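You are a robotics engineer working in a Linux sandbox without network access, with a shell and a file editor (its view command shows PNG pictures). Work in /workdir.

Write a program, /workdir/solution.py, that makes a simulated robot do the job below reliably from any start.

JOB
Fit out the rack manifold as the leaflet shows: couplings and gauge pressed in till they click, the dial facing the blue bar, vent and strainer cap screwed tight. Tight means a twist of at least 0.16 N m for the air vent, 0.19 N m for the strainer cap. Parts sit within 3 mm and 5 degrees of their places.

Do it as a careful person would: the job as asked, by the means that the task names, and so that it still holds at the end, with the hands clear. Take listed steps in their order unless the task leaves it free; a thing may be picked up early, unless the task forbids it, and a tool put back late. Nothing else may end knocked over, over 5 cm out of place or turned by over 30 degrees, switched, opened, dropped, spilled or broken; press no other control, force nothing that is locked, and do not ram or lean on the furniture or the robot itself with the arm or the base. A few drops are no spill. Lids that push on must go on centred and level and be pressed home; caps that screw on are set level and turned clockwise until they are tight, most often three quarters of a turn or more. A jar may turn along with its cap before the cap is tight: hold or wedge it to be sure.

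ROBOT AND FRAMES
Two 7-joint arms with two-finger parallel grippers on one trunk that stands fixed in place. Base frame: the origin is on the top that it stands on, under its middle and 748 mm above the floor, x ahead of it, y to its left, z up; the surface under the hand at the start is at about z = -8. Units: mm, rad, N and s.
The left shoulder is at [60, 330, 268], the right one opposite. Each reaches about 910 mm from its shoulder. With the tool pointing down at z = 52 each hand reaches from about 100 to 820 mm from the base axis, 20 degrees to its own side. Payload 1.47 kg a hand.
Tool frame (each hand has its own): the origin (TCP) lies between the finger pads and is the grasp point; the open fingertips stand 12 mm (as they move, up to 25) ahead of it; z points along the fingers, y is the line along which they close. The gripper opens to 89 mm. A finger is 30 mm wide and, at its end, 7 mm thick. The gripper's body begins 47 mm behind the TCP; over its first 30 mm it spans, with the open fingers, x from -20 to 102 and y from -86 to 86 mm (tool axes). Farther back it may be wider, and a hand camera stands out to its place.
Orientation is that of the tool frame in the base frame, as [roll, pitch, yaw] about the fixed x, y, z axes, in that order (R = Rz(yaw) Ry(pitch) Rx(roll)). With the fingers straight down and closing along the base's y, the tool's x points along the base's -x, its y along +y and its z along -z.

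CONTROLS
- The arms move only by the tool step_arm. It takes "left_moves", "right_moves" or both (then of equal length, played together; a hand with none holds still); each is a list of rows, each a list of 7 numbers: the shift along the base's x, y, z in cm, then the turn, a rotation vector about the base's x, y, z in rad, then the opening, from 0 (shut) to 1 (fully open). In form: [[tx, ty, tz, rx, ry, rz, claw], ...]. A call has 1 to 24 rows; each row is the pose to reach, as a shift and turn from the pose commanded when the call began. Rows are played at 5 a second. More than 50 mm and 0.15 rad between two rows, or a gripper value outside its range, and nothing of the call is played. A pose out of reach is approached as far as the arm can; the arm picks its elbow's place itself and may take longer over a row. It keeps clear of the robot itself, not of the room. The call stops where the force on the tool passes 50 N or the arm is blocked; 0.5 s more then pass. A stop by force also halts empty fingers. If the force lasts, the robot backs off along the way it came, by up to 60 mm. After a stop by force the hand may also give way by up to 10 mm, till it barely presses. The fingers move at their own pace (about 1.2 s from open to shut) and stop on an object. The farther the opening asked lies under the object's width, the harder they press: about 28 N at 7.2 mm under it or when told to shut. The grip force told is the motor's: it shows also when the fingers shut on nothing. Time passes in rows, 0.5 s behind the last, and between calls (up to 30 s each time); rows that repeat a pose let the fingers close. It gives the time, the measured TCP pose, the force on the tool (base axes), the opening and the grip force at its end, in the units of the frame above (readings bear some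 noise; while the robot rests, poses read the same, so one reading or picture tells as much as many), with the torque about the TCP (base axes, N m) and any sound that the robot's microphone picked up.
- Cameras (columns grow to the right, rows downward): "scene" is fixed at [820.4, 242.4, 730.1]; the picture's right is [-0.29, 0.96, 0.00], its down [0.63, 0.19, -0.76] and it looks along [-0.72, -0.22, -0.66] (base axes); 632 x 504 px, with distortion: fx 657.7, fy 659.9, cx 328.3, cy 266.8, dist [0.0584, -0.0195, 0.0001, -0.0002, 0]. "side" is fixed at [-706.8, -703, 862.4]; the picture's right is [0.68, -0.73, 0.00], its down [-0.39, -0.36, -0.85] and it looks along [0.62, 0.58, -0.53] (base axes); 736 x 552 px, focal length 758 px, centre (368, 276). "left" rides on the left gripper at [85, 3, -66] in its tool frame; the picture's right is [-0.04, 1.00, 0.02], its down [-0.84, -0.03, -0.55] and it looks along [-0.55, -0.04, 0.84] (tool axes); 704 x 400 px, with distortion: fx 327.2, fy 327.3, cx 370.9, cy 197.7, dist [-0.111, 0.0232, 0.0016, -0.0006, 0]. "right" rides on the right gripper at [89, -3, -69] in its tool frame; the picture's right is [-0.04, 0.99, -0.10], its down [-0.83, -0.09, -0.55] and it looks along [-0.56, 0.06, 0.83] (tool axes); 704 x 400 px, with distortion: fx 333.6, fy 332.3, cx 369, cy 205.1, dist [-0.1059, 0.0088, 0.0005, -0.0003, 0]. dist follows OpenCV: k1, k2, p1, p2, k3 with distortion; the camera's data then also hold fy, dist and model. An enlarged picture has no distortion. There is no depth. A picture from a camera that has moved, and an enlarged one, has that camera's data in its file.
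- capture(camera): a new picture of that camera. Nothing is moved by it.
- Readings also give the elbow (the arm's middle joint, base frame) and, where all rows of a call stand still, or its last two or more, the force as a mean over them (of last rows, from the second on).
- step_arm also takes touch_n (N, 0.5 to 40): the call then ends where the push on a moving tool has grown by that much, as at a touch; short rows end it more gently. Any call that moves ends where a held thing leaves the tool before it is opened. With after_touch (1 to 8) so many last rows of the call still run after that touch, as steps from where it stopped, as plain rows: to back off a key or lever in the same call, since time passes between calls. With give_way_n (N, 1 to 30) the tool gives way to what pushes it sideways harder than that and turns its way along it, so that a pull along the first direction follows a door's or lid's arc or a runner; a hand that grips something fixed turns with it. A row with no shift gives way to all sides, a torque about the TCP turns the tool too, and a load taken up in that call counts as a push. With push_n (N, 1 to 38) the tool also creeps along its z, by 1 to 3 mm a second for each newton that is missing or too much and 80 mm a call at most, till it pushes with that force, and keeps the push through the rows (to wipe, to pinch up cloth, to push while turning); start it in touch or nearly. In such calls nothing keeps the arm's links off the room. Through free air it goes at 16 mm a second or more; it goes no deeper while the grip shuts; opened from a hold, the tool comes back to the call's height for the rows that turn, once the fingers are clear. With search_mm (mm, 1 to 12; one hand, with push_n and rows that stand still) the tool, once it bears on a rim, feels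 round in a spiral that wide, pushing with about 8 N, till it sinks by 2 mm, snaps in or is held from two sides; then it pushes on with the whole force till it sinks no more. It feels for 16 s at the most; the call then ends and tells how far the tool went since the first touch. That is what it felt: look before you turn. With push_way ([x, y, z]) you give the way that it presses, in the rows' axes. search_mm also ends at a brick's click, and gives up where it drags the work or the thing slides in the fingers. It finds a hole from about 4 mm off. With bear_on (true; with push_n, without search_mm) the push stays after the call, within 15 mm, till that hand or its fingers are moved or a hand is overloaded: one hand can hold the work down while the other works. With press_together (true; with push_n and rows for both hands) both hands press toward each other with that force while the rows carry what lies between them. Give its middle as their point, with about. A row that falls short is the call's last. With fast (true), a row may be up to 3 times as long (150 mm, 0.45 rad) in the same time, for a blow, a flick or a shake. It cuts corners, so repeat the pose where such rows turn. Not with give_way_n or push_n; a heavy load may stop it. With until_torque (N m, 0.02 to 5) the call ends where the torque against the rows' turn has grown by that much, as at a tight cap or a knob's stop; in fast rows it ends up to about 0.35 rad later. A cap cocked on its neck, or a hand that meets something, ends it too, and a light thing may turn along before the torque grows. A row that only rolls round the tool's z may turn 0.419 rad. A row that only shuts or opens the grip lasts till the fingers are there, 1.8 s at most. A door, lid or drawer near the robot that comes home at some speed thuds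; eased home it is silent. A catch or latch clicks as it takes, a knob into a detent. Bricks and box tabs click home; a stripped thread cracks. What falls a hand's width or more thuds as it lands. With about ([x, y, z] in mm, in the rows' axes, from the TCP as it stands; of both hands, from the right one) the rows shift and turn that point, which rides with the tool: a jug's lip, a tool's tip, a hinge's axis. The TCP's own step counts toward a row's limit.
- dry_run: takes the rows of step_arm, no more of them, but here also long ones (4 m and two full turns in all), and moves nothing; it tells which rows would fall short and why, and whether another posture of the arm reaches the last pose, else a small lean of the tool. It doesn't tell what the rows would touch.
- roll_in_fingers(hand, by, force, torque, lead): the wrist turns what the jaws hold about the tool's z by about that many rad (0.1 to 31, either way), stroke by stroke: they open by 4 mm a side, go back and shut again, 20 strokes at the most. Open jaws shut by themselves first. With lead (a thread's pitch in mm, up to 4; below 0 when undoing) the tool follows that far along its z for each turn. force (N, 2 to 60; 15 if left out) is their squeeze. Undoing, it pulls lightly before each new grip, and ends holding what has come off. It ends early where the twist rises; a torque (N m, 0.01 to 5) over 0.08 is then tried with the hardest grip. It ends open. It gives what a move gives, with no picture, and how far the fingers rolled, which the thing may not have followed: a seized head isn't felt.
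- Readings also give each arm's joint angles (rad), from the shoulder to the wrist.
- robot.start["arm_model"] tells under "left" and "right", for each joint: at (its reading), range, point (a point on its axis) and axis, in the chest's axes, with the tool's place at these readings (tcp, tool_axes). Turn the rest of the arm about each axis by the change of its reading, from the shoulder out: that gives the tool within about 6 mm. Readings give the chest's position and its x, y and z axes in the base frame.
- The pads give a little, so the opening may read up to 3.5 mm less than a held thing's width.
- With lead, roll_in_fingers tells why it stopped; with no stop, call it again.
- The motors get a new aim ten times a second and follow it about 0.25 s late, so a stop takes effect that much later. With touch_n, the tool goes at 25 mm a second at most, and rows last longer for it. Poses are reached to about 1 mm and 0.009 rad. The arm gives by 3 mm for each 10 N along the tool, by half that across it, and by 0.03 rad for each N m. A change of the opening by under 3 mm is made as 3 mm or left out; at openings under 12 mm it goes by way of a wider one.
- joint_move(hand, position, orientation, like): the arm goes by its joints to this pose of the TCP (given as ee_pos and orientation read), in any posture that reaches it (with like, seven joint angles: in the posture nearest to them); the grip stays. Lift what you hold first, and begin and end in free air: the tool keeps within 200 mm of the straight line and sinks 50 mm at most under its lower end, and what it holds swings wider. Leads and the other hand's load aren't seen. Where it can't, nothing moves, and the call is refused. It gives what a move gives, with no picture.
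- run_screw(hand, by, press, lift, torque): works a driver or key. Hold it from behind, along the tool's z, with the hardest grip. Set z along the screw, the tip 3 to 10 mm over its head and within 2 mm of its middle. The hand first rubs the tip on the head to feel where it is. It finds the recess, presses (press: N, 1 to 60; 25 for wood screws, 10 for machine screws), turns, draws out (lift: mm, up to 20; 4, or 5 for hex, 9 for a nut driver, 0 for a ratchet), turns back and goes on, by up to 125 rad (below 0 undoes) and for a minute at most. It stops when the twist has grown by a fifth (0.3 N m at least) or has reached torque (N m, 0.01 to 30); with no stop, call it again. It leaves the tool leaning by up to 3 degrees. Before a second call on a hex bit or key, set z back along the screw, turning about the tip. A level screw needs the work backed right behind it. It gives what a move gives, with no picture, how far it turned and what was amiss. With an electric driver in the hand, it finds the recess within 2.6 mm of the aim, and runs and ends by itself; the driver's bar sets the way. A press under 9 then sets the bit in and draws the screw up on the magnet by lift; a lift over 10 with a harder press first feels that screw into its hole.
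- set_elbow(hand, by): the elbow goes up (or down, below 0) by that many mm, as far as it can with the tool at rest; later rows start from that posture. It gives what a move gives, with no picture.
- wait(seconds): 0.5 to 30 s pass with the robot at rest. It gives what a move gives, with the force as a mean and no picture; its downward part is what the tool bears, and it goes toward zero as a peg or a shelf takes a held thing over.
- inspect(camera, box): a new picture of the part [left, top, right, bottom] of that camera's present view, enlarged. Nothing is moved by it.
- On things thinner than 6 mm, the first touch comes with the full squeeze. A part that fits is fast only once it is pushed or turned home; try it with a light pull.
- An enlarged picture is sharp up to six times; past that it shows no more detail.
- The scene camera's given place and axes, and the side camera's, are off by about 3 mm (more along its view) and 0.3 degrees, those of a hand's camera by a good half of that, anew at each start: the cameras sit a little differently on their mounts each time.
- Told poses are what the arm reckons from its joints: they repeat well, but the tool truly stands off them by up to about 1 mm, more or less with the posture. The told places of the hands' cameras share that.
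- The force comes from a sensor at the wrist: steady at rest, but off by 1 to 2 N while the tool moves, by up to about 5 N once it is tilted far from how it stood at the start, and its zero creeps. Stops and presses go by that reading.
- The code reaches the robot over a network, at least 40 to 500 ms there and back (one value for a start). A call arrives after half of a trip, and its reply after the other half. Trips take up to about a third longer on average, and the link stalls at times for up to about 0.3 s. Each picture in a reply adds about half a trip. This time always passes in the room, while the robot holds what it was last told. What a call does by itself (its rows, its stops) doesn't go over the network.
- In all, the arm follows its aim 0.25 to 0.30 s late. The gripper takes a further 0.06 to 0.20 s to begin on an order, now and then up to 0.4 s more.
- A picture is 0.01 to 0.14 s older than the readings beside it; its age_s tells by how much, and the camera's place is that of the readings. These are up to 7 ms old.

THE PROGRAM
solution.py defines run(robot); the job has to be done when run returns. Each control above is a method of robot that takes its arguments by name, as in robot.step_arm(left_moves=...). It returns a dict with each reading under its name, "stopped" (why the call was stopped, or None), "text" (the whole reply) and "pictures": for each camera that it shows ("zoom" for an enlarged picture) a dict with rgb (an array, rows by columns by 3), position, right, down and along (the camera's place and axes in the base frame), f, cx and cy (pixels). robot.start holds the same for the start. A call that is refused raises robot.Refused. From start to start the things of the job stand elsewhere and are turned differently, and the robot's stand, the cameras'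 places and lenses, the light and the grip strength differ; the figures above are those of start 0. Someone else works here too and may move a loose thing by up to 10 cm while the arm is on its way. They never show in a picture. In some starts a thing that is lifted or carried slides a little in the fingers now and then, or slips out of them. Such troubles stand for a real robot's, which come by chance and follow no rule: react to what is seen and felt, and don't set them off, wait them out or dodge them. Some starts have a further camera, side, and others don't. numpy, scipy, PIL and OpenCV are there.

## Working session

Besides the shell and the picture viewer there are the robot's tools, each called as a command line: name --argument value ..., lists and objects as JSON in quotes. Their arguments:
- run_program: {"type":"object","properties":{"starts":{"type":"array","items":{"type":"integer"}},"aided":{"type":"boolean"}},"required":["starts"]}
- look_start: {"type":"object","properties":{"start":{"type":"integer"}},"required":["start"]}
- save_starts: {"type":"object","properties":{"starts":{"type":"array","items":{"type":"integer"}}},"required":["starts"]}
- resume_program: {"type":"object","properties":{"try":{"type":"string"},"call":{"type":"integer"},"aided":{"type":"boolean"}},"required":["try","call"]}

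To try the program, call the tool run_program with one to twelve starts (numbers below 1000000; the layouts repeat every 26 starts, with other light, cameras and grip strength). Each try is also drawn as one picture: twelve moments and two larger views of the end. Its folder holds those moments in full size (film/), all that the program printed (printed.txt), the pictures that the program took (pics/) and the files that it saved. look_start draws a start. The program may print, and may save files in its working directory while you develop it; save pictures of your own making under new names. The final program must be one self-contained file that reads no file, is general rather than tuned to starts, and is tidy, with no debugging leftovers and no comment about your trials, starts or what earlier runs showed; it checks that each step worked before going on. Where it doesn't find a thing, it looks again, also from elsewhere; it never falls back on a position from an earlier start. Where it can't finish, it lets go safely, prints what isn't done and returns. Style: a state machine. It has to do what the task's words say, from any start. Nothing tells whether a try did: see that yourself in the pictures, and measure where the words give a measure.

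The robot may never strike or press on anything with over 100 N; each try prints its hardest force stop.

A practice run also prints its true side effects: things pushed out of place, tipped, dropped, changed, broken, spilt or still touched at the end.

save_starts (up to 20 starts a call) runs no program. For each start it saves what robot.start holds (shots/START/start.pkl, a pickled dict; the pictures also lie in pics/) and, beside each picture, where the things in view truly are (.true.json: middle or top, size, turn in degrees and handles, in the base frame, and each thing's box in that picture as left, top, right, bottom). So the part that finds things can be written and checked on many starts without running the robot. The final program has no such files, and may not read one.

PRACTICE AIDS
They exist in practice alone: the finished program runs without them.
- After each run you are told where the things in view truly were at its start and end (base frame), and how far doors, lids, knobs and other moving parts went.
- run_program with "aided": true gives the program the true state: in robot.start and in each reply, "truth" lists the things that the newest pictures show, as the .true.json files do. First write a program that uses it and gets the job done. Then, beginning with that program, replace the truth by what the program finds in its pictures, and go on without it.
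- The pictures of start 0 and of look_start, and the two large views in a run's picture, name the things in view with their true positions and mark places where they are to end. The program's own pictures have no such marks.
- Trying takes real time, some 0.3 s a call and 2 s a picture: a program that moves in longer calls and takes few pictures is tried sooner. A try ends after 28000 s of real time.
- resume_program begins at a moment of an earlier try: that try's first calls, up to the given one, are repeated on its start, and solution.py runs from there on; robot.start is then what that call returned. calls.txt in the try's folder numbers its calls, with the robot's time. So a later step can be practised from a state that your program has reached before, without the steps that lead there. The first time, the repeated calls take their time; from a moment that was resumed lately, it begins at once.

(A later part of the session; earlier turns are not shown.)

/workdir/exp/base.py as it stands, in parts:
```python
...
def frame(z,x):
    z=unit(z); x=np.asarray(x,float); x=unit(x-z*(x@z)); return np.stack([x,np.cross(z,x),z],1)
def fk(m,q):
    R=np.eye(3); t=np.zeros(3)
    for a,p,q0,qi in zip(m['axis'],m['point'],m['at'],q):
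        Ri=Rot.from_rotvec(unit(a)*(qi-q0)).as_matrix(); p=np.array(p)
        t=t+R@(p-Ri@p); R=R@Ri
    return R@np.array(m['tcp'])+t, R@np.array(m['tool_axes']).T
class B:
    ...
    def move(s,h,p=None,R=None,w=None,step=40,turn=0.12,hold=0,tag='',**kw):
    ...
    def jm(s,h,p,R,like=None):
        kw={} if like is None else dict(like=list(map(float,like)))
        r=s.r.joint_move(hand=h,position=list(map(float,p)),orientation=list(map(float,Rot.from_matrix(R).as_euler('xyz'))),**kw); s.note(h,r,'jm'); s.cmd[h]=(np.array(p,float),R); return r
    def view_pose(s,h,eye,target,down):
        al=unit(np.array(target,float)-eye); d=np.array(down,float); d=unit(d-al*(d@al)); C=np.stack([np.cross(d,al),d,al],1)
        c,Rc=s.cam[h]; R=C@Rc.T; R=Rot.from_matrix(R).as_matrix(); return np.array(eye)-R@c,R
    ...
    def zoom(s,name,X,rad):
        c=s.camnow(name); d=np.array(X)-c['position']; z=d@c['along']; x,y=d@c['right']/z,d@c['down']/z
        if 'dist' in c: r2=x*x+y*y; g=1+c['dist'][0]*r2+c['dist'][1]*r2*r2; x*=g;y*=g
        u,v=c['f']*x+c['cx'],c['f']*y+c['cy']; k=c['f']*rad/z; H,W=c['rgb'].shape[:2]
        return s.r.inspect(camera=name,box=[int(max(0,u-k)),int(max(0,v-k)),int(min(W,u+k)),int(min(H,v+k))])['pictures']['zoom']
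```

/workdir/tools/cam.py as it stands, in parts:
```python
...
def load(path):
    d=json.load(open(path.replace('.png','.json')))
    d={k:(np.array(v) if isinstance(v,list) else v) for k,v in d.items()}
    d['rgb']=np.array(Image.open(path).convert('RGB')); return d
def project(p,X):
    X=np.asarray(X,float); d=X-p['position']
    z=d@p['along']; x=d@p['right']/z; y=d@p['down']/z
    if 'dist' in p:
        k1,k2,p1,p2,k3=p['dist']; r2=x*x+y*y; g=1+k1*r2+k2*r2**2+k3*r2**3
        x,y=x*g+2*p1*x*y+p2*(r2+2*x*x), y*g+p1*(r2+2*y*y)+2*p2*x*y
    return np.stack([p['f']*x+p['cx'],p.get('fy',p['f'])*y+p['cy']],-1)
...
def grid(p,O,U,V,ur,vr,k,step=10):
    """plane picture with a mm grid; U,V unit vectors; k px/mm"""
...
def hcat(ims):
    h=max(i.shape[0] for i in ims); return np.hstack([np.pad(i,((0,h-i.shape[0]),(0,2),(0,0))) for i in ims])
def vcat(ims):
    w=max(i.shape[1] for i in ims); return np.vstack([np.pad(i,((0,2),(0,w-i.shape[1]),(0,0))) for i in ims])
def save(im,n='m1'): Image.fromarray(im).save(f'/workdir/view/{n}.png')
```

View /workdir/view/m1.png

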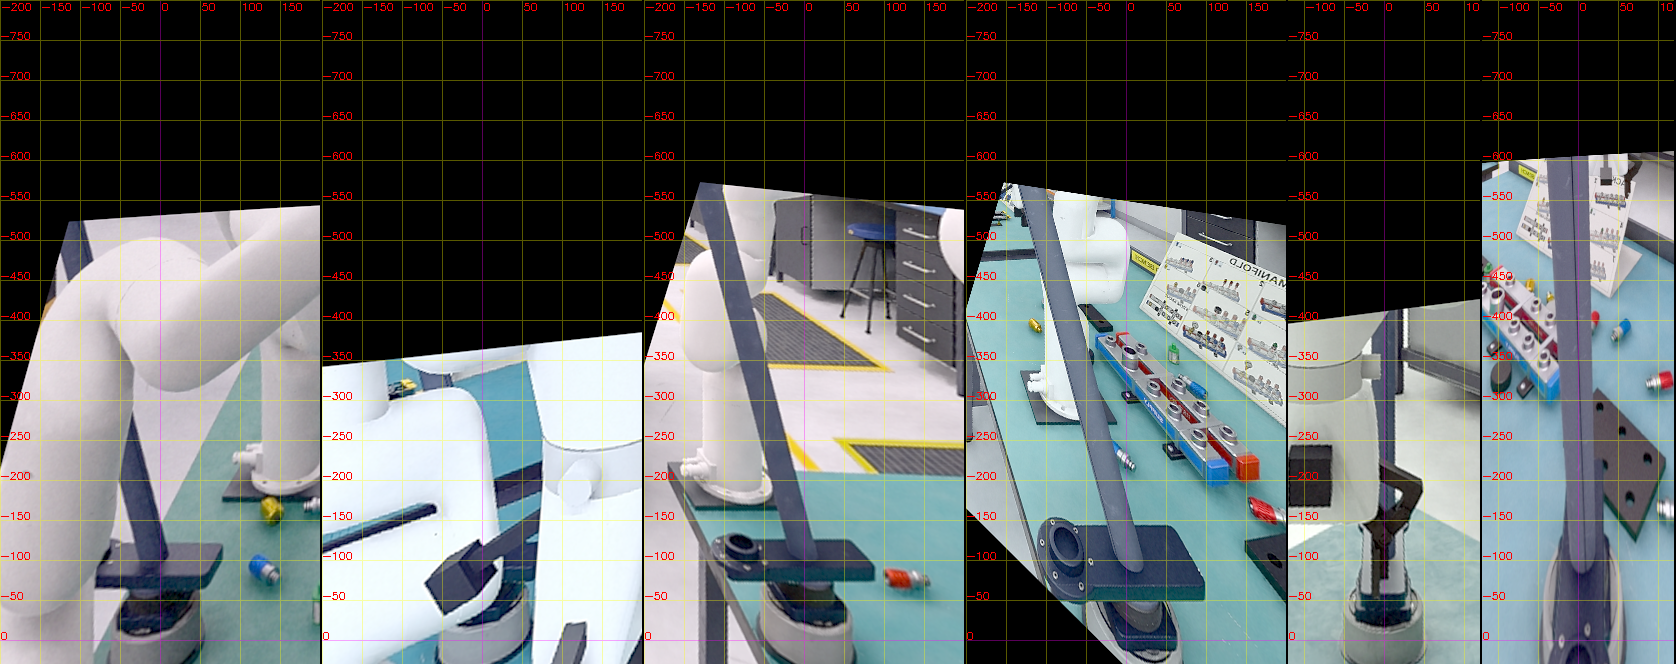

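```bash
cd /workdir && rm -f view/*; mkdir -p src && cat > src/10_geometry.py <<'E'
# ----------------------------------------------------------------------------
# Geometry
# ----------------------------------------------------------------------------
EX, EY, UP = np.eye(3)


def norm(v):
    return np.linalg.norm(v, axis=-1)


def unit(v):
    v = np.asarray(v, float)
    return v / np.maximum(norm(v), 1e-9)[..., None]


def level(angle):
    """The level unit vector that has this heading."""
    return np.array([np.cos(angle), np.sin(angle), 0.0])


def heading(v):
    return float(np.arctan2(v[1], v[0]))


def wrap(angle):
    return (angle + np.pi) % (2 * np.pi) - np.pi


def around(count):
    return np.arange(count) * 2 * np.pi / count


def angle_between(a, b):
    return float(np.arccos(np.clip(unit(a) @ unit(b), -1, 1)))


def turn(vector):
    return Rotation.from_rotvec(vector).as_matrix()


def turn_between(start, end):
    """Rotation vector, in base axes, from the axes of one pose to those of another."""
    return Rotation.from_matrix(end[..., :3, :3] @ np.swapaxes(start[..., :3, :3], -1, -2)).as_rotvec()


def axes_from(z, x):
    """Right-handed axes with the given z and with x as near as may be to the given x."""
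    z = unit(z)
    y = np.cross(z, x)
    if norm(y) < 1e-6:
        y = np.cross(z, np.roll(z, 1) * [1, -1, 1])
    y = unit(y)
    return np.stack([np.cross(y, z), y, z], 1)


def pose_of(axes, place):
    pose = np.eye(4)
    pose[:3, :3], pose[:3, 3] = axes, place
    return pose


def inverse(pose):
    return pose_of(pose[:3, :3].T, -pose[:3, :3].T @ pose[:3, 3])


def carry(pose, points):
    return np.asarray(points, float) @ pose[:3, :3].T + pose[:3, 3]


def shifted(pose, shift):
    return pose_of(pose[:3, :3], pose[:3, 3] + shift)


def turned(pose, vector, about=None):
    about = pose[:3, 3] if about is None else about
    axes = turn(vector)
    return pose_of(axes @ pose[:3, :3], about + axes @ (pose[:3, 3] - about))


class Box:
    def __init__(self, pose, low, high):
        low, high = np.array(low, float), np.array(high, float)
        self.centre, self.axes, self.half = carry(pose, (low + high) / 2), pose[:3, :3], (high - low) / 2
        self.extent = np.abs(self.axes) @ self.half

    def distance(self, points):
        out = np.abs((points - self.centre) @ self.axes) - self.half
        return norm(np.maximum(out, 0)) + np.minimum(out.max(-1), 0)


class Drum:
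    def __init__(self, start, end, radius):
        start, end = np.array(start, float), np.array(end, float)
        self.centre, self.axis = (start + end) / 2, unit(end - start)
        self.half, self.radius = norm(end - start) / 2, radius
        self.extent = np.abs(self.axis) * self.half + radius * np.sqrt(np.maximum(1 - self.axis ** 2, 0))

    def distance(self, points):
        offset = points - self.centre
        along = offset @ self.axis
        side = np.sqrt(np.maximum((offset ** 2).sum(-1) - along ** 2, 0)) - self.radius
        end = np.abs(along) - self.half
        return np.hypot(np.maximum(side, 0), np.maximum(end, 0)) + np.minimum(np.maximum(side, end), 0)


def clearance(solids, centres, radii, enough=40.0):
    """Least gap between each set of balls (one set a row) and the solids, capped at `enough`."""
    points = centres.reshape(-1, 3)
    radius = np.broadcast_to(radii, centres.shape[:-1]).reshape(-1)
    gap = np.full(len(points), enough)
    columns = np.ascontiguousarray(points.T, np.float32)
    reach = (radius + enough).astype(np.float32)
    for solid in solids:
        near = np.flatnonzero(np.abs(columns[1] - solid.centre[1]) < reach + solid.extent[1])
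        for k in (0, 2):
            near = near[np.abs(columns[k, near] - solid.centre[k]) < reach[near] + solid.extent[k]]
        if len(near):
            gap[near] = np.minimum(gap[near], solid.distance(points[near]) - radius[near])
    return gap.reshape(centres.shape[:-1]).min(-1)


E
cat > src/20_arm.py <<'E'
# ----------------------------------------------------------------------------
# The robot's body: shape and kinematics
# ----------------------------------------------------------------------------
HANDS = ("left", "right")
FULL_OPENING = 88.7
PAD_HALF_WIDTH = 16.0
JOINT_MARGIN = 0.1


def other(hand):
    return HANDS[hand == "left"]


def tip_reach(opening):
    """How far the fingertips stand ahead of the TCP at this opening."""
    return float(np.interp(opening, [0, 15, 30, 45, 60, 75, 89], [24.2, 24.8, 24.6, 23.4, 21.0, 17.2, 12.0]))


def finger_balls(opening):
    """Balls (x, y, z, radius; tool frame) that cover both fingers and their links."""
    tip, face = tip_reach(opening), opening / 2
    balls = [(x, face + 3.2, tip - z, 3.3) for x in (-13, -6.5, 0, 6.5, 13) for z in (3.1, 9)]
    balls += [(x, face + 3.2, tip - z, 3.5) for x in (-13, 0, 13) for z in (16, 23, 30, 37)]
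    balls += [(x, face + 8.5, tip - z, 4.3) for x in (-4, 4) for z in (12, 20, 28, 36)]
    balls += [(x, face + 9.5, tip - 46, 8.5) for x in (-7, 7)]
    balls += [(0, face + 26, tip - 61, 11), (0, face + 43 - opening / 8, tip - 69 - opening / 8, 11)]
    balls = np.array(balls)
    return np.vstack([balls, balls * [1, -1, 1, 1]])


def palm_balls(mount):
    """Balls that cover the gripper's body and the camera on its mount (tool frame)."""
    camera = mount[:3, 3] - 15 * mount[:3, 2]
    balls = [(x, y, -61, 15) for x in (-11, 11) for y in (-36, -12, 12, 36)]
    balls += [(0, y, -85, 31) for y in (-24, 0, 24)] + [(0, y, -115, 37) for y in (-16, 16)]
    balls += [(0, 0, -147, 46), (0, 0, -180, 42), (0, 42, -172, 16), (-42, 0, -94, 23), (-42, 0, -116, 23)]
    balls += [(*(camera + side * mount[:3, 0]), 17) for side in (-10, 10)]
    balls += [(*((camera + [37, 0, -125]) / 2), 14)]
    return np.array(balls)


def stand_solids():
    """The post between the arms and the plates under the arms."""
    solids = [Drum([0, 0, -30], [0, 0, 45], 53), Drum([0, 0, 0], [0, 0, 90], 40),
              Box(np.eye(4), [-115, -30, 78], [70, 30, 110]), Drum([-10, 0, 100], [-210, 0, 920], 22)]
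    return solids + [Box(np.eye(4), [-40, y - 68, -30], [156, y + 68, 1]) for y in (-330, 330)]


class Arm:
    """Kinematics of one arm, for many postures at a time."""

    def __init__(self, model, chest):
        self.at = np.array(model["at"])
        self.low, self.high = np.array(model["range"]).T
        self.points = carry(chest, model["point"])
        self.axes = unit(model["axis"]) @ chest[:3, :3].T
        tool_axes = Rotation.from_matrix(np.array(model["tool_axes"]).T).as_matrix()
        self.tool = chest @ pose_of(tool_axes, model["tcp"])
        self.cross = np.array([np.cross(axis, np.eye(3)).T for axis in self.axes])
        self.shoulder = self.points[0]
        self.sense = np.sign(self.axes[0, 2])
        foot = self.shoulder * [1, 1, 0]
        self.column = [Drum(foot, foot + 12 * UP, 64), Drum(foot, self.shoulder, 50)]

    def chain(self, joints):
        """Points and axes of the joints, and the tool's pose, for each row of joint angles."""
        count = len(joints)
        sine, versine = np.sin(joints - self.at), 1 - np.cos(joints - self.at)
        axes = np.broadcast_to(np.eye(3), (count, 3, 3))
        place, last = np.broadcast_to(self.points[0], (count, 3)), self.points[0]
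        points, directions = np.empty((count, 7, 3)), np.empty((count, 7, 3))
        for k, cross in enumerate(self.cross):
            place, last = place + axes @ (self.points[k] - last), self.points[k]
            points[:, k], directions[:, k] = place, axes @ self.axes[k]
            axes = axes @ (np.eye(3) + sine[:, k, None, None] * cross + versine[:, k, None, None] * (cross @ cross))
        tool = np.tile(np.eye(4), (count, 1, 1))
        tool[:, :3, :3], tool[:, :3, 3] = axes @ self.tool[:3, :3], place + axes @ (self.tool[:3, 3] - last)
        return points, directions, tool

    def link_balls(self, points, directions):
        """Centres and radii of balls that cover the links from the shoulder to the flange."""
        shoulder, upper, elbow, wrist, flange = (points[:, k] for k in (0, 2, 3, 4, 6))
        at_shoulder, at_elbow, at_wrist = (directions[:, k] for k in (1, 3, 5))
        forearm, tool = self.sense * directions[:, 4], self.sense * directions[:, 6]
        rise = unit(upper - shoulder)
        balls = [(shoulder, 58), (shoulder + 52 * at_shoulder, 60), (shoulder + 45 * at_shoulder + 65 * rise, 58),
                 (shoulder + 15 * at_shoulder + 125 * rise, 56), (shoulder + 185 * rise, 52),
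                 ((shoulder + 200 * rise + elbow) / 2, 54), (elbow, 54), (elbow - 45 * at_elbow, 54),
                 ((elbow + wrist - 245 * forearm) / 2 - 40 * at_elbow, 52),
                 (wrist - 235 * forearm - 12 * at_elbow, 50), (wrist - 185 * forearm, 46),
                 (wrist - 140 * forearm, 46), (wrist - 95 * forearm - 22 * at_wrist, 46),
                 (wrist - 48 * forearm - 48 * at_wrist, 44), (wrist - 50 * at_wrist, 46), (wrist, 46),
                 (flange - 85 * tool, 47), (flange - 50 * tool, 43)]
        return np.stack([centre for centre, _ in balls], 1), np.array([radius for _, radius in balls], float)

    def solve(self, poses, joints, rounds=8):
        """Joint angles that reach the poses by least movement from `joints`, and which of them do."""
        joints = np.array(joints, float)
        open_rows = np.arange(len(joints))
        for count in range(rounds + 1):
            points, directions, tool = self.chain(joints[open_rows])
            goal = poses[open_rows]
            error = np.hstack([(goal[:, :3, 3] - tool[:, :3, 3]) / 300, turn_between(tool, goal)])
            busy = norm(error) > 1.5e-3
            open_rows = open_rows[busy]
            if count == rounds or not len(open_rows):
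                break
            sweep = np.cross(directions[busy], tool[busy, None, :3, 3] - points[busy]) / 300
            effect = np.concatenate([sweep, directions[busy]], 2)
            gram = np.swapaxes(effect, 1, 2) @ effect + 2e-3 * np.eye(6)
            step = (effect @ np.linalg.solve(gram, error[busy, :, None]))[..., 0]
            joints[open_rows] += step / np.maximum(np.abs(step).max(1, keepdims=True) / 0.5, 1)
        reached = np.ones(len(joints), bool)
        reached[open_rows] = False
        return joints, reached

    def postures(self, poses):
        """Postures of several kinds that reach the poses: (index of the pose, joint angles)."""
        offset = poses[:, :3, 3] - 240 * poses[:, :3, 2] - self.shoulder
        kinds = [(swing, roll) for swing in (0, -0.9, 0.9) for roll in (0, -1.7, 1.7)]
        index = np.repeat(np.flatnonzero(norm(offset) < 720), len(kinds))
        if not len(index):
            return index, np.empty((0, 7))
        swing, roll = np.tile(kinds, (len(index) // len(kinds), 1)).T
        span = norm(offset[index])
        seeds = np.zeros((len(index), 7))
        seeds[:, 0] = self.sense * np.arctan2(offset[index, 1], offset[index, 0]) + swing
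        seeds[:, 1] = np.interp(span, [150, 400, 650], [-1.0, 0.1, 1.0])
        seeds[:, 2], seeds[:, 4], seeds[:, 5] = -0.8 * swing, roll, 1.2
        seeds[:, 3] = np.interp(span, [150, 400, 650], [2.7, 1.9, 0.8])
        tool = self.chain(seeds)[2]
        wanted = poses[index, :3, 0]
        seeds[:, 6] = self.sense * np.arctan2((wanted * tool[:, :3, 1]).sum(1), (wanted * tool[:, :3, 0]).sum(1))
        joints, reached = self.solve(poses[index], seeds, 20)
        middle = (self.low + self.high) / 2
        joints = middle + wrap(joints - middle)
        good = reached & (self.room(joints) > JOINT_MARGIN)
        return index[good], joints[good]

    def room(self, joints):
        """How far the joint that is nearest to a limit stays from it."""
        return np.minimum(joints - self.low, self.high - joints).min(-1)


E
cat > src/00_head.py <<'E'
import cv2
import numpy as np
from scipy import ndimage
from scipy.optimize import least_squares
from scipy.spatial.transform import Rotation

E
cat > tools/ov.py <<'E'
import sys; sys.path[:0]=['tools']
from cam import *
for f in('00_head','10_geometry','20_arm'): exec(open(f'src/{f}.py').read())
ims=[]
for i,n in [(0,'side'),(4,'side'),(9,'side'),(16,'side'),(13,'side'),(24,'side')]:
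    d=pickle.load(open(f'shots/{i}/start.pkl','rb')); p=d['pictures'][n]; im=(p['rgb']*.8).astype(np.uint8)
    for h in HANDS:
        A=Arm(d['arm_model'][h],pose_of(np.eye(3),d['chest position'])); P,D,T=A.chain(np.array([d[h+'_joint angles']])); C,r=A.link_balls(P,D)
        c=d['pictures'][h]; mount=inverse(T[0])@pose_of(np.stack([c['right'],c['down'],c['along']],1),c['position']); pb=palm_balls(mount)
        C=np.vstack([C[0],carry(T[0],pb[:,:3])]); r=np.r_[r,pb[:,3]]
        m=np.zeros(im.shape[:2],np.uint8)
        for c,rr in zip(C,r): cv2.circle(m,tuple(int(v) for v in project(p,c)),int(p['f']*rr/((c-p['position'])@p['along'])),255,-1)
        cv2.drawContours(im,cv2.findContours(m,cv2.RETR_LIST,1)[0],-1,(255,0,0) if h=='left' else (0,0,255),1)
    ims.append(cv2.resize(im,None,fx=.72,fy=.72,interpolation=cv2.INTER_AREA))
save(vcat([hcat(ims[:3]),hcat(ims[3:])]))
E
python3 tools/ov.py
```

```text
(no output)
```

View /workdir/view/m1.png

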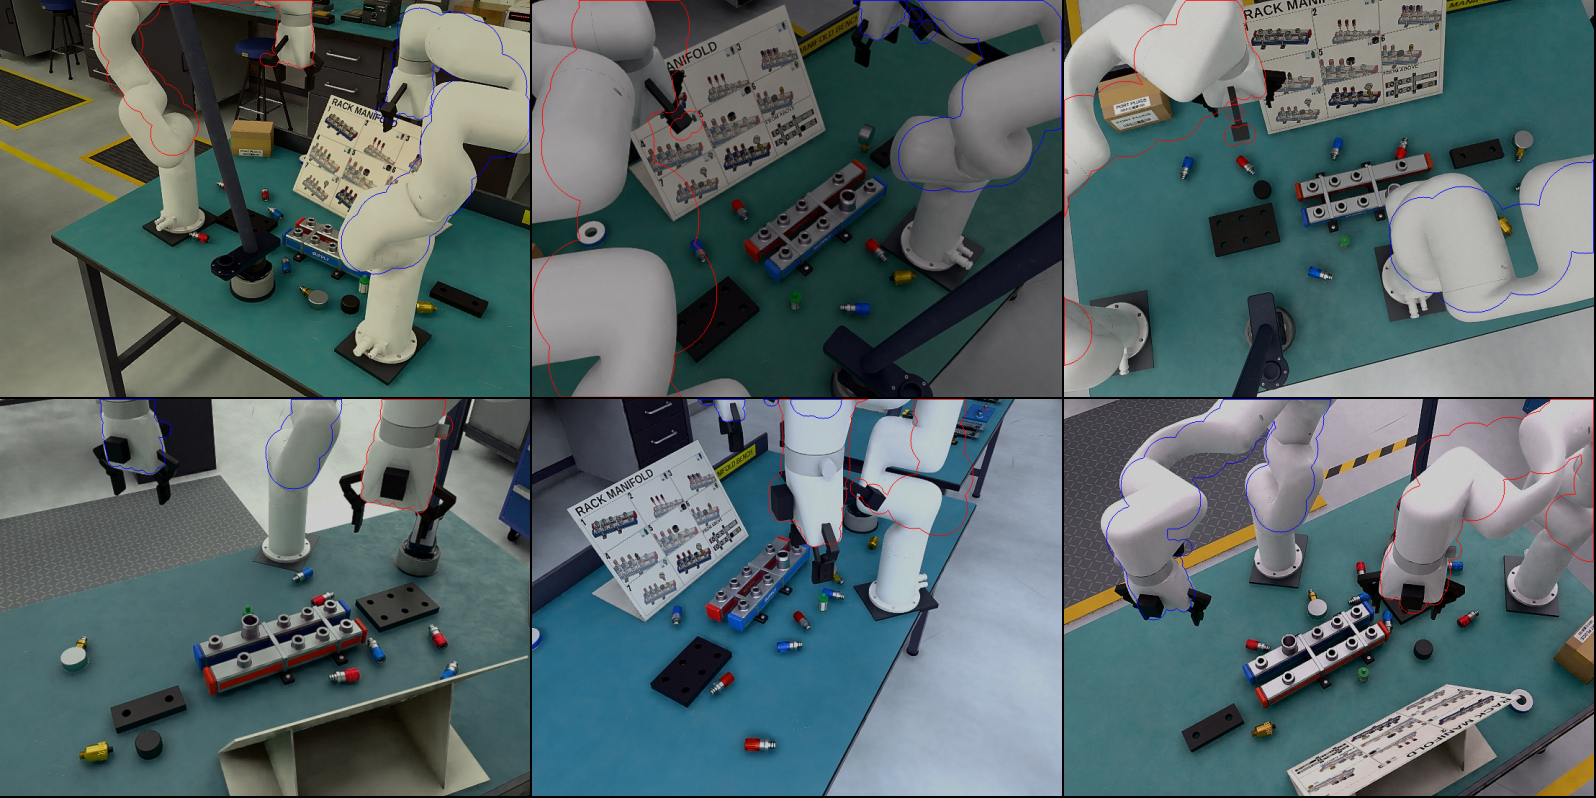

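```bash
cd /workdir && rm -f view/*; cat > tools/carve.py <<'E'
import sys,glob; sys.path[:0]=['tools']
from cam import *
for f in('00_head','10_geometry','20_arm'): exec(open(f'src/{f}.py').read())
st=6
def G(a,b,c): return np.stack(np.meshgrid(*[np.arange(*r,st) for r in(a,b,c)],indexing='ij'),-1).astype(float)
grids={'link2':G((-90,90),(-120,150),(-90,240)),'link3':G((-90,150),(-130,130),(-140,90)),'link4':G((-170,170),(-140,140),(-430,-130)),'link5':G((-90,90),(-130,130),(-200,80)),'link6':G((-80,150),(-110,110),(-80,110)),'tool':G((-80,130),(-70,70),(-200,-40))}
cnt={k:np.zeros(g.shape[:3]) for k,g in grids.items()}; balls={}
for f in glob.glob('shots/*/start.pkl'):
    d=pickle.load(open(f,'rb'))
    for n in('scene','side'):
        p=d['pictures'][n]; im=cv2.GaussianBlur(p['rgb'],(3,3),0).astype(float); teal=(im[...,1]>1.45*im[...,0]+5)&(im[...,1]>50)&(im[...,1]>.7*im[...,2])
        for h in HANDS:
            A=Arm(d['arm_model'][h],pose_of(np.eye(3),d['chest position'])); P,D,T=A.chain(np.array([d[h+'_joint angles']])); C,r=A.link_balls(P,D); P,D,T=P[0],D[0],T[0]; s=A.sense
            def F(o,y,z): return o,np.stack([np.cross(y,z),s*y,z],1)
            fr={'link2':F(P[0],D[1],s*D[2]),'link3':F(P[2],D[3],s*D[2]),'link4':F(P[4],D[3],s*D[4]),'link5':F(P[4],D[5],s*D[4]),'link6':F(P[4],D[5],s*D[6]),'tool':(T[:3,3],T[:3,:3])}
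            for k,g in grids.items():
                o,R=fr[k]; X=g@R.T+o; uv=project(p,X).astype(int); H,W=teal.shape
                ok=(uv>=0).all(-1)&(uv[...,0]<W)&(uv[...,1]<H)&(unit(X-p['position'])@p['along']>.7)
                cnt[k][ok]+=teal[uv[ok][:,1],uv[ok][:,0]]; balls[k]=((C[0]-o)@R,r)
            c=d['pictures'][h]; pb=palm_balls(inverse(T)@pose_of(np.stack([c['right'],c['down'],c['along']],1),c['position'])); balls['tool']=(pb[:,:3],pb[:,3])
rows=[[],[]]
for k,g in grids.items():
    for ax in(0,1):
        m=(cnt[k]<1).sum(1-ax).T; K=6; im=cv2.cvtColor(cv2.resize(np.clip((m>0)*40+m*10,0,255).astype(np.uint8),None,fx=K,fy=K,interpolation=0),cv2.COLOR_GRAY2RGB); o=g[0,0,0]-st/2
        for v in range(-450,450,50):
            x=int((v-o[ax])*K/st); y=int((v-o[2])*K/st); cv2.line(im,(x,0),(x,999),(120,120,0)); cv2.line(im,(0,y),(999,y),(120,120,0)); cv2.putText(im,str(v),(x,10),0,.35,(255,0,0)); cv2.putText(im,str(v),(0,y),0,.35,(255,0,0))
        for c,r in zip(*balls[k]): cv2.circle(im,(int((c[ax]-o[ax])*K/st),int((c[2]-o[2])*K/st)),int(r*K/st),(0,160,255))
        cv2.putText(im,k+'xy'[ax],(20,30),0,.5,(0,255,0)); rows[ax].append(im)
save(vcat([hcat(r) for r in rows]))
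E
python3 tools/carve.py
```

```text
/workdir/tools/carve.py:17: RuntimeWarning: invalid value encountered in cast
  o,R=fr[k]; X=g@R.T+o; uv=project(p,X).astype(int); H,W=teal.shape
```

View /workdir/view/m1.png

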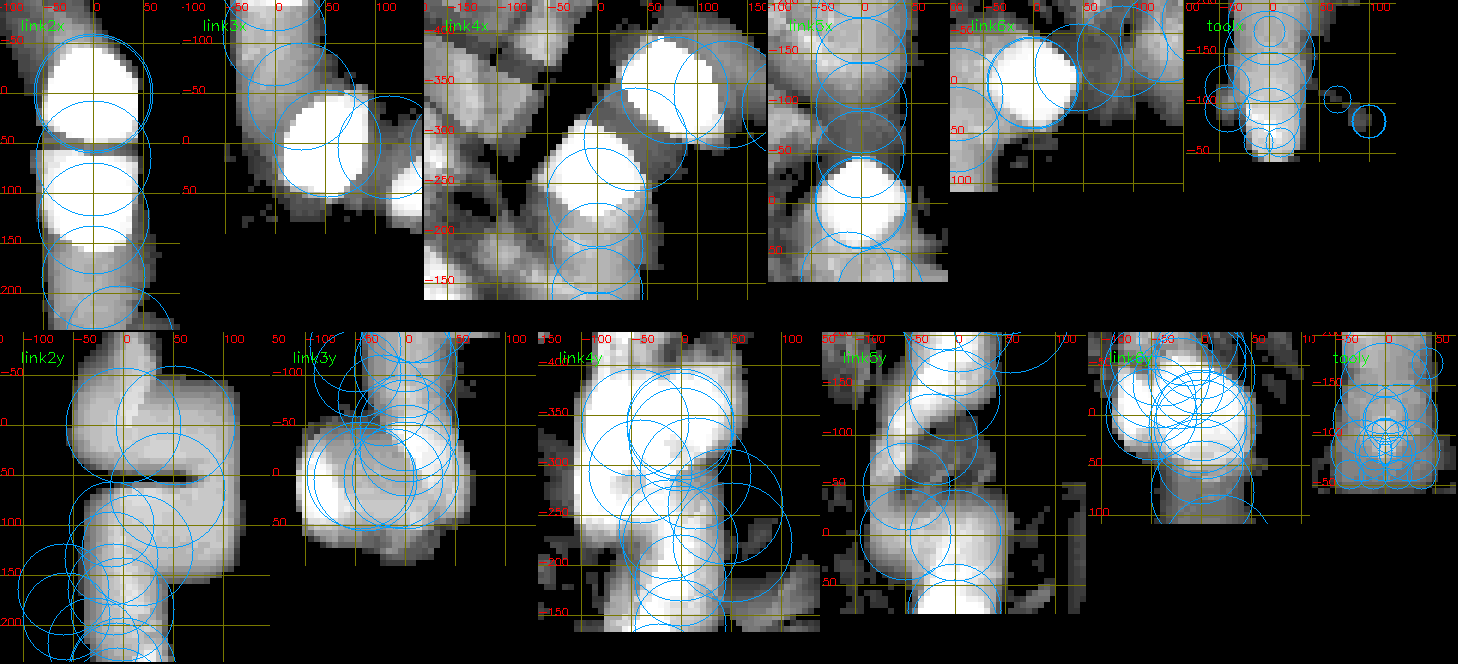

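```bash
cd /workdir && rm -f view/*; python3 - <<'E'
s=open('src/20_arm.py').read()
a=s.index("        at_shoulder, at_elbow, at_wrist ="); b=s.index("        return np.stack([centre for centre")
s=s[:a]+'''        at_shoulder, at_elbow, forearm, at_wrist, tool = (self.sense * directions[:, k] for k in (1, 3, 4, 5, 6))
        rise = unit(upper - shoulder)
        balls = [(shoulder + aside * at_shoulder + along * rise, radius) for aside, along, radius in (
            (0, 0, 56), (68, 0, 56), (72, 52, 52), (68, 105, 56), (0, 105, 54), (0, 160, 50), (0, 220, 52))]
        balls += [(elbow + 8 * at_elbow, 56), (elbow - 58 * at_elbow, 56)]
        balls += [(wrist - aside * at_elbow - back * forearm, radius) for aside, back, radius in (
            (58, 270, 56), (0, 255, 50), (0, 200, 47), (0, 150, 47))]
        balls += [(wrist - aside * at_wrist - back * forearm, radius) for aside, back, radius in (
            (42, 105, 44), (58, 55, 40), (50, 0, 48), (-5, 0, 48))]
        balls += [(flange - 100 * tool, 48), (flange - 55 * tool, 43)]
'''+s[b:]
s=s.replace('''    balls += [(*(camera + side * mount[:3, 0]), 17) for side in (-10, 10)]
    balls += [(*((camera + [37, 0, -125]) / 2), 14)]''','''    balls += [(*camera, 21), (*((camera + [37, 0, -125]) / 2), 14)]''')
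open('src/20_arm.py','w').write(s)
E
cat > exp/base2.py <<'E'
class X(B):
    def __init__(s,robot,z0):
        super().__init__(robot); s.z0=z0
        s.arm={h:Arm(robot.start['arm_model'][h],pose_of(np.eye(3),robot.start['chest position'])) for h in HANDS}
    def q(s,h): return np.array(s.s[h+'_joint angles'])
    def go(s,h,T):
        A=s.arm[h]; i,q=A.postures(T[None]); k=np.argmin(norm(q-s.q(h))+.5*np.abs(q[:,2])+.3*np.abs(q[:,4])-3*np.minimum(A.room(q),.6)); q=q[k]; q0=s.q(h)
        n=int(np.abs(q-q0).max()/1.5)+1
        for f in np.arange(1,n+1)/n:
            qq=q0+(q-q0)*f; TT=A.chain(qq[None])[2][0] if f<1 else T
            s.jm(h,TT[:3,3],TT[:3,:3],qq); print('   dq',(s.q(h)-qq).round(2))
    def lin(s,h,T,**kw):
        A=s.arm[h]; pred=A.solve(T[None],s.q(h)[None],20)[0][0]
        r=s.move(h,T[:3,3],T[:3,:3],**kw)
        if np.abs(s.q(h)-pred).max()>.03: print('   drift',(s.q(h)-pred).round(2))
        return r
    def T(s,h): return pose_of(s.cmd[h][1],s.cmd[h][0])
    def Tm(s,h): return pose_of(s.pose(h)[1],s.pose(h)[0])
E
cat > exp/e2.py <<'E'
def run(robot):
    b=X(robot,-8)
    for h,t,d in (('left',[318,253,3],[1,0,0]),('right',[200,-343,5],[-1,0,0]),('right',[62,-134,2],[1,1,0])):
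        t=np.array(t,float); e=t+[0,0,200]
        if t[0]==200: e=t+[40,28,200]; d=[-.8,-.6,0]
        if t[0]==62: e=t+[40,0,230]; d=[-1,1,0]
        p,R=b.view_pose(h,e,t,d)
        try: b.go(h,pose_of(R,p+[0,0,100])); b.lin(h,pose_of(R,p))
        except Exception as x: print('ERR',x); continue
        b.zoom(h,t,30 if t[0]!=62 else 40); b.lin(h,pose_of(R,p+[0,0,100]))
    b.go('right',pose_of(frame([0,0,-1],[-1,0,0]),[300,-200,350]))
    b.zoom('scene',[200,-343,5],50); b.zoom('side',[200,-343,5],50); b.zoom('side',[130,-204,15],60)
E
mk(){ cat exp/base.py src/00_head.py src/10_geometry.py src/20_arm.py exp/base2.py $1 > solution.py; }; mk exp/e2.py
```

```text
(no output)
```

run_program --starts '[0]' --aided true

```text
start 0: the program ran to its end; ended at 26 s after 19 calls; force stops 0; side effects: none; picture: runs/006_start0/film.png
truly, at the start (base frame, mm): mesh strainer middle [165.0, -204.0, 16.0], turned 114.0 degrees; blue port coupling middle [120.0, 71.0, 3.0], turned 153.0 degrees; blue port coupling middle [263.0, 164.0, 3.0], turned 79.0 degrees; blue port coupling middle [106.0, -14.0, 3.0], turned 46.0 degrees; red port coupling middle [318.0, 253.0, 3.0], turned 46.0 degrees; red port coupling middle [269.0, 379.0, 3.0], turned 96.0 degrees; red port coupling middle [39.0, 236.0, 3.0], turned 109.0 degrees; strainer cap middle [97.0, -213.0, 4.0], turned -113.0 degrees; air vent middle [200.0, -343.0, 5.0], turned -55.0 degrees; push-in gauge middle [62.0, -134.0, 2.0], turned -7.0 degrees; manifold leaflet middle [481.0, -8.0, 128.0], turned -95.0 degrees; thread tape roll middle [577.0, 299.0, -1.0], turned -106.0 degrees
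truly, at the end (base frame, mm): mesh strainer middle [165.0, -204.0, 16.0], turned 114.0 degrees; blue port coupling middle [120.0, 71.0, 3.0], turned 153.0 degrees; blue port coupling middle [263.0, 164.0, 3.0], turned 79.0 degrees; blue port coupling middle [106.0, -14.0, 3.0], turned 46.0 degrees; red port coupling middle [318.0, 253.0, 3.0], turned 46.0 degrees; red port coupling middle [269.0, 379.0, 3.0], turned 96.0 degrees; red port coupling middle [39.0, 236.0, 3.0], turned 109.0 degrees; strainer cap middle [97.0, -213.0, 4.0], turned -113.0 degrees; air vent middle [200.0, -343.0, 5.0], turned -55.0 degrees; push-in gauge middle [62.0, -134.0, 2.0], turned -7.0 degrees; thread tape roll middle [577.0, 299.0, -1.0], turned -106.0 degrees; manifold leaflet middle [481.0, -8.0, 128.0], turned -95.0 degrees; parts carton middle [515.0, 495.0, 39.0], turned -54.0 degrees
02, 0.1, 0.03] w 88.7 0.0 q [0.293, -0.038, -0.112, 2.166, 0.079, 1.597, -2.939]  
   dq [ 0.06  0.01 -0.06 -0.   -0.    0.   -0.  ]
 left 2.9 [352.0, 255.9, 100.3] F [0.7, 0.2, 0.3] T [-0.01, 0.08, 0.03] w 88.7 0.0 q [0.288, 0.122, -0.103, 2.295, 0.096, 1.311, -2.972]  
 left 4.5 [351.4, 255.2, 201.3] F [0.5, -0.1, 0.0] T [0.0, 0.09, 0.01] w 88.7 0.1 q [0.283, -0.047, -0.096, 2.171, 0.079, 1.593, -2.936]  
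jm right 6.5 [260.5, -320.4, 291.4] F [0.8, 0.3, -0.2] T [-0.04, 0.12, 0.02] w 88.7 0.2 q [0.115, -1.002, -0.225, 2.601, 0.063, 1.55, -1.941]  
   dq [-0.02 -0.    0.01  0.    0.01 -0.   -0.01]
ERR it found no way there; nothing moved
jm right 9.1 [238.6, -221.4, 282.0] F [0.0, 0.2, -0.3] T [-0.03, 0.0, 0.01] w 88.7 0.1 q [0.414, -0.906, 0.077, 2.573, 0.068, 1.546, -0.574]  
   dq [ 0.  0. -0. -0. -0. -0.  0.]
jm right 11.6 [166.9, -141.5, 261.5] F [0.0, -0.2, 0.0] T [0.02, -0.01, 0.0] w 88.7 0.1 q [0.689, -0.815, 0.391, 2.545, 0.084, 1.546, 0.778]  
   dq [-0.02 -0.    0.01 -0.    0.01 -0.   -0.01]
jm right 14.0 [58.3, -108.9, 231.4] F [0.5, -0.4, 0.9] T [0.09, 0.09, 0.0] w 88.7 0.1 q [0.984, -0.724, 0.695, 2.517, 0.093, 1.545, 2.15]  
   dq [-0.02 -0.01  0.01 -0.    0.01 -0.   -0.01]
 right 15.3 [58.6, -109.4, 152.6] F [0.1, -0.9, 1.1] T [0.17, 0.05, 0.04] w 88.7 0.0 q [0.958, -0.632, 0.819, 2.676, 0.145, 1.3, 2.218]  {'right hand out of reach, approached as far as the arm can': "row 3 (row 3: the arm would meet the robot's body; short by 21.0 mm and 0.0 rad)"}
   drift [ 0.01 -0.05 -0.04 -0.03  0.    0.08 -0.03]
 right 16.9 [58.9, -109.4, 252.5] F [0.3, -0.4, 0.8] T [0.08, 0.07, -0.01] w 88.7 0.1 q [0.977, -0.742, 0.674, 2.47, 0.08, 1.604, 2.124]  
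   drift [ 0.01 -0.01 -0.03 -0.05 -0.02  0.06 -0.02]
jm right 19.1 [113.5, -102.3, 289.8] F [0.1, -0.5, 0.1] T [0.07, 0.01, 0.02] w 88.7 0.1 q [0.937, -0.745, 0.452, 2.423, 0.028, 1.595, 0.967]  
   dq [-0.02 -0.01  0.01 -0.    0.01 -0.   -0.02]
jm right 21.2 [176.4, -114.6, 320.5] F [0.1, -0.1, 0.0] T [0.02, 0.02, 0.01] w 88.7 0.1 q [0.925, -0.735, 0.218, 2.374, -0.042, 1.588, -0.164]  
   dq [-0.02  0.    0.01 -0.    0.01  0.   -0.01]
jm right 23.4 [240.4, -147.2, 340.7] F [0.2, 0.0, -0.2] T [0.0, 0.03, 0.0] w 88.7 0.1 q [0.916, -0.73, -0.021, 2.328, -0.108, 1.58, -1.297]  
   dq [-0.01  0.    0.01 -0.    0.    0.   -0.  ]
jm right 25.5 [299.9, -200.5, 349.9] F [0.1, 0.2, -0.2] T [-0.03, 0.01, -0.01] w 88.7 0.0 q [0.908, -0.731, -0.265, 2.285, -0.173, 1.571, -2.433]  
   dq [ 0. -0. -0.  0.  0. -0. -0.]
```

```bash
cd /workdir && rm -f view/*; python3 - <<'E'
import sys,glob; sys.path[:0]=['tools','exp']
from cam import *; from base import *
Z=[load(f) for f in sorted(glob.glob('runs/006_start0/pics/*zoom.png'))]; print(len(Z))
o=lambda i:load(f'runs/003_start0/pics/00{i}_zoom.png')
def g(p,c,yaw,L=35,W=20,k=7):
    c=np.array(c,float); a=np.array([np.cos(np.radians(yaw)),np.sin(np.radians(yaw)),0]) if yaw is not None else np.array([0,0,1.]); n=unit(np.cross(a,p['position']-c)); return grid(p,c,a,n,(-L,L),(-W,W),k,5)
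save(vcat([hcat([g(Z[0],[318,253,3],46),g(o(7),[318,253,3],46),g(Z[2],[200,-343,5],-55)]),hcat([g(Z[3],[200,-343,5],-55),g(o(8),[165,-204,16],None),g(o(8),[97,-213,4],None,35,26)]),hcat([g(Z[1],[62,-134,2.5],83,48,28),g(o(6),[62,-134,2.5],83,48,28)])]))
E
```

```text
5
```

View /workdir/view/m1.png

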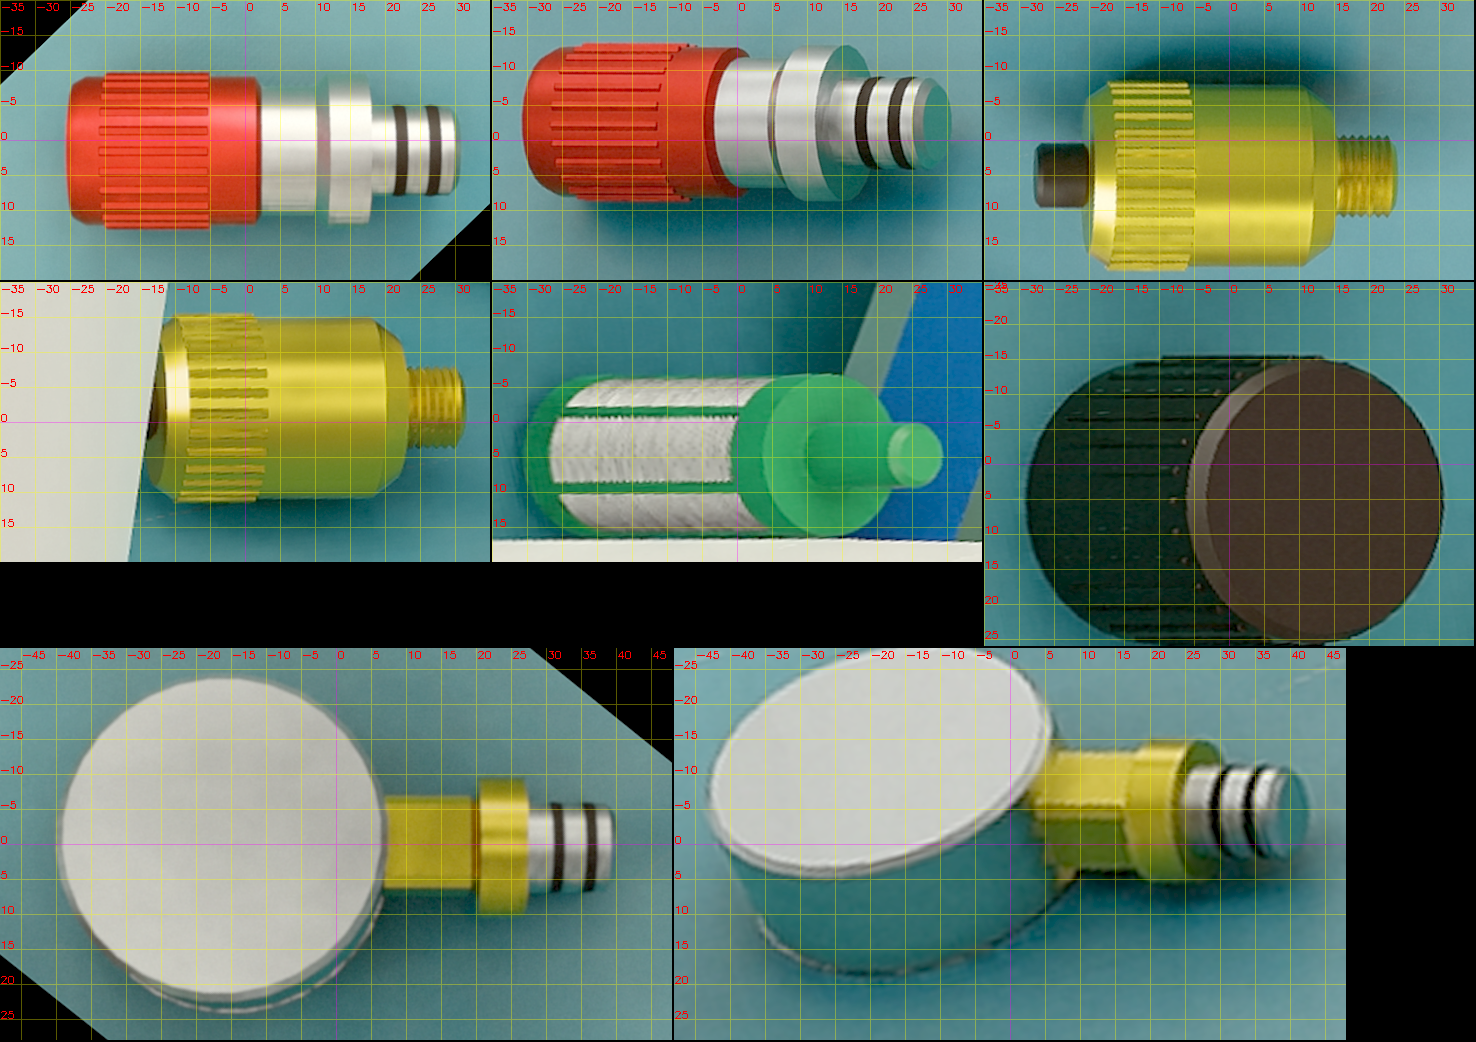

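```bash
cd /workdir && rm -f view/*; cat > exp/mk.sh <<'E'
cd /workdir; cat exp/base.py src/00_head.py src/10_geometry.py src/20_arm.py exp/base2.py $1 > solution.py
E
cat >> exp/base2.py <<'E'
PORT={'r1':[244.75,16.73],'r2':[249.49,-33.47],'r3':[254.4,-83.5],'g':[264.56,-188.67],'v':[207.44,-226.42],'s':[200.9,-158.8]}
def lying_grasp(c,yaw,L,s_grip,th,w,z0,clear=1.5):
    a=level(np.radians(yaw)); tip=np.array(c,float)+a*L/2; th=np.radians(th)
    R=frame(a*np.sin(th)-UP*np.cos(th),a*np.cos(th)+UP*np.sin(th))
    corner=tip-a*s_grip; corner[2]=z0+clear
    T=pose_of(R,corner-R@[-16,0,tip_reach(w)])
    part=pose_of(frame(-a,-UP),tip)
    return T,inverse(T)@part
E
cat > exp/e3.py <<'E'
def run(robot):
    b=X(robot,-8); h='left'
    b.go('right',pose_of(frame([0,0,-1],[-1,0,0]),[300,-450,350]))
    T,G=lying_grasp([318,253,3],46,55,38,55,22,-8)
    b.go(h,shifted(T,[0,0,200])); b.lin(h,shifted(T,[0,0,30]),w=45); b.lin(h,T,step=8,touch_n=6)
    b.zoom('scene',T[:3,3],50)
    b.lin(h,T,w=10,hold=3); robot.capture(camera=h); b.lin(h,shifted(T,[0,0,150]))
    P=pose_of(frame(UP,level(np.radians(-84))),[*PORT['r1'],53.5]); Q=P@inverse(G)
    b.go(h,shifted(Q,[0,0,100])); b.lin(h,shifted(Q,[0,0,5]),hold=2)
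    robot.capture(camera=h); b.zoom('scene',P[:3,3]+[0,0,20],45); b.zoom(h,P[:3,3]+[0,0,10],25)
    b.lin(h,shifted(Q,[0,0,-14]),step=1.5,touch_n=4,tag='touch')
    b.zoom('scene',P[:3,3]+[0,0,20],45)
    for f in (5,10,16,24,35):
        r=b.lin(h,b.T(h),hold=8,push_n=f,push_way=[0,0,-1],tag=f'push{f}')
    b.zoom('scene',P[:3,3]+[0,0,20],45)
    print(Q[:3,3], [t for t in robot.capture(camera='scene')['truth'] if 'red' in t['name']][0])
E
sh exp/mk.sh exp/e3.py
```

```text
(no output)
```

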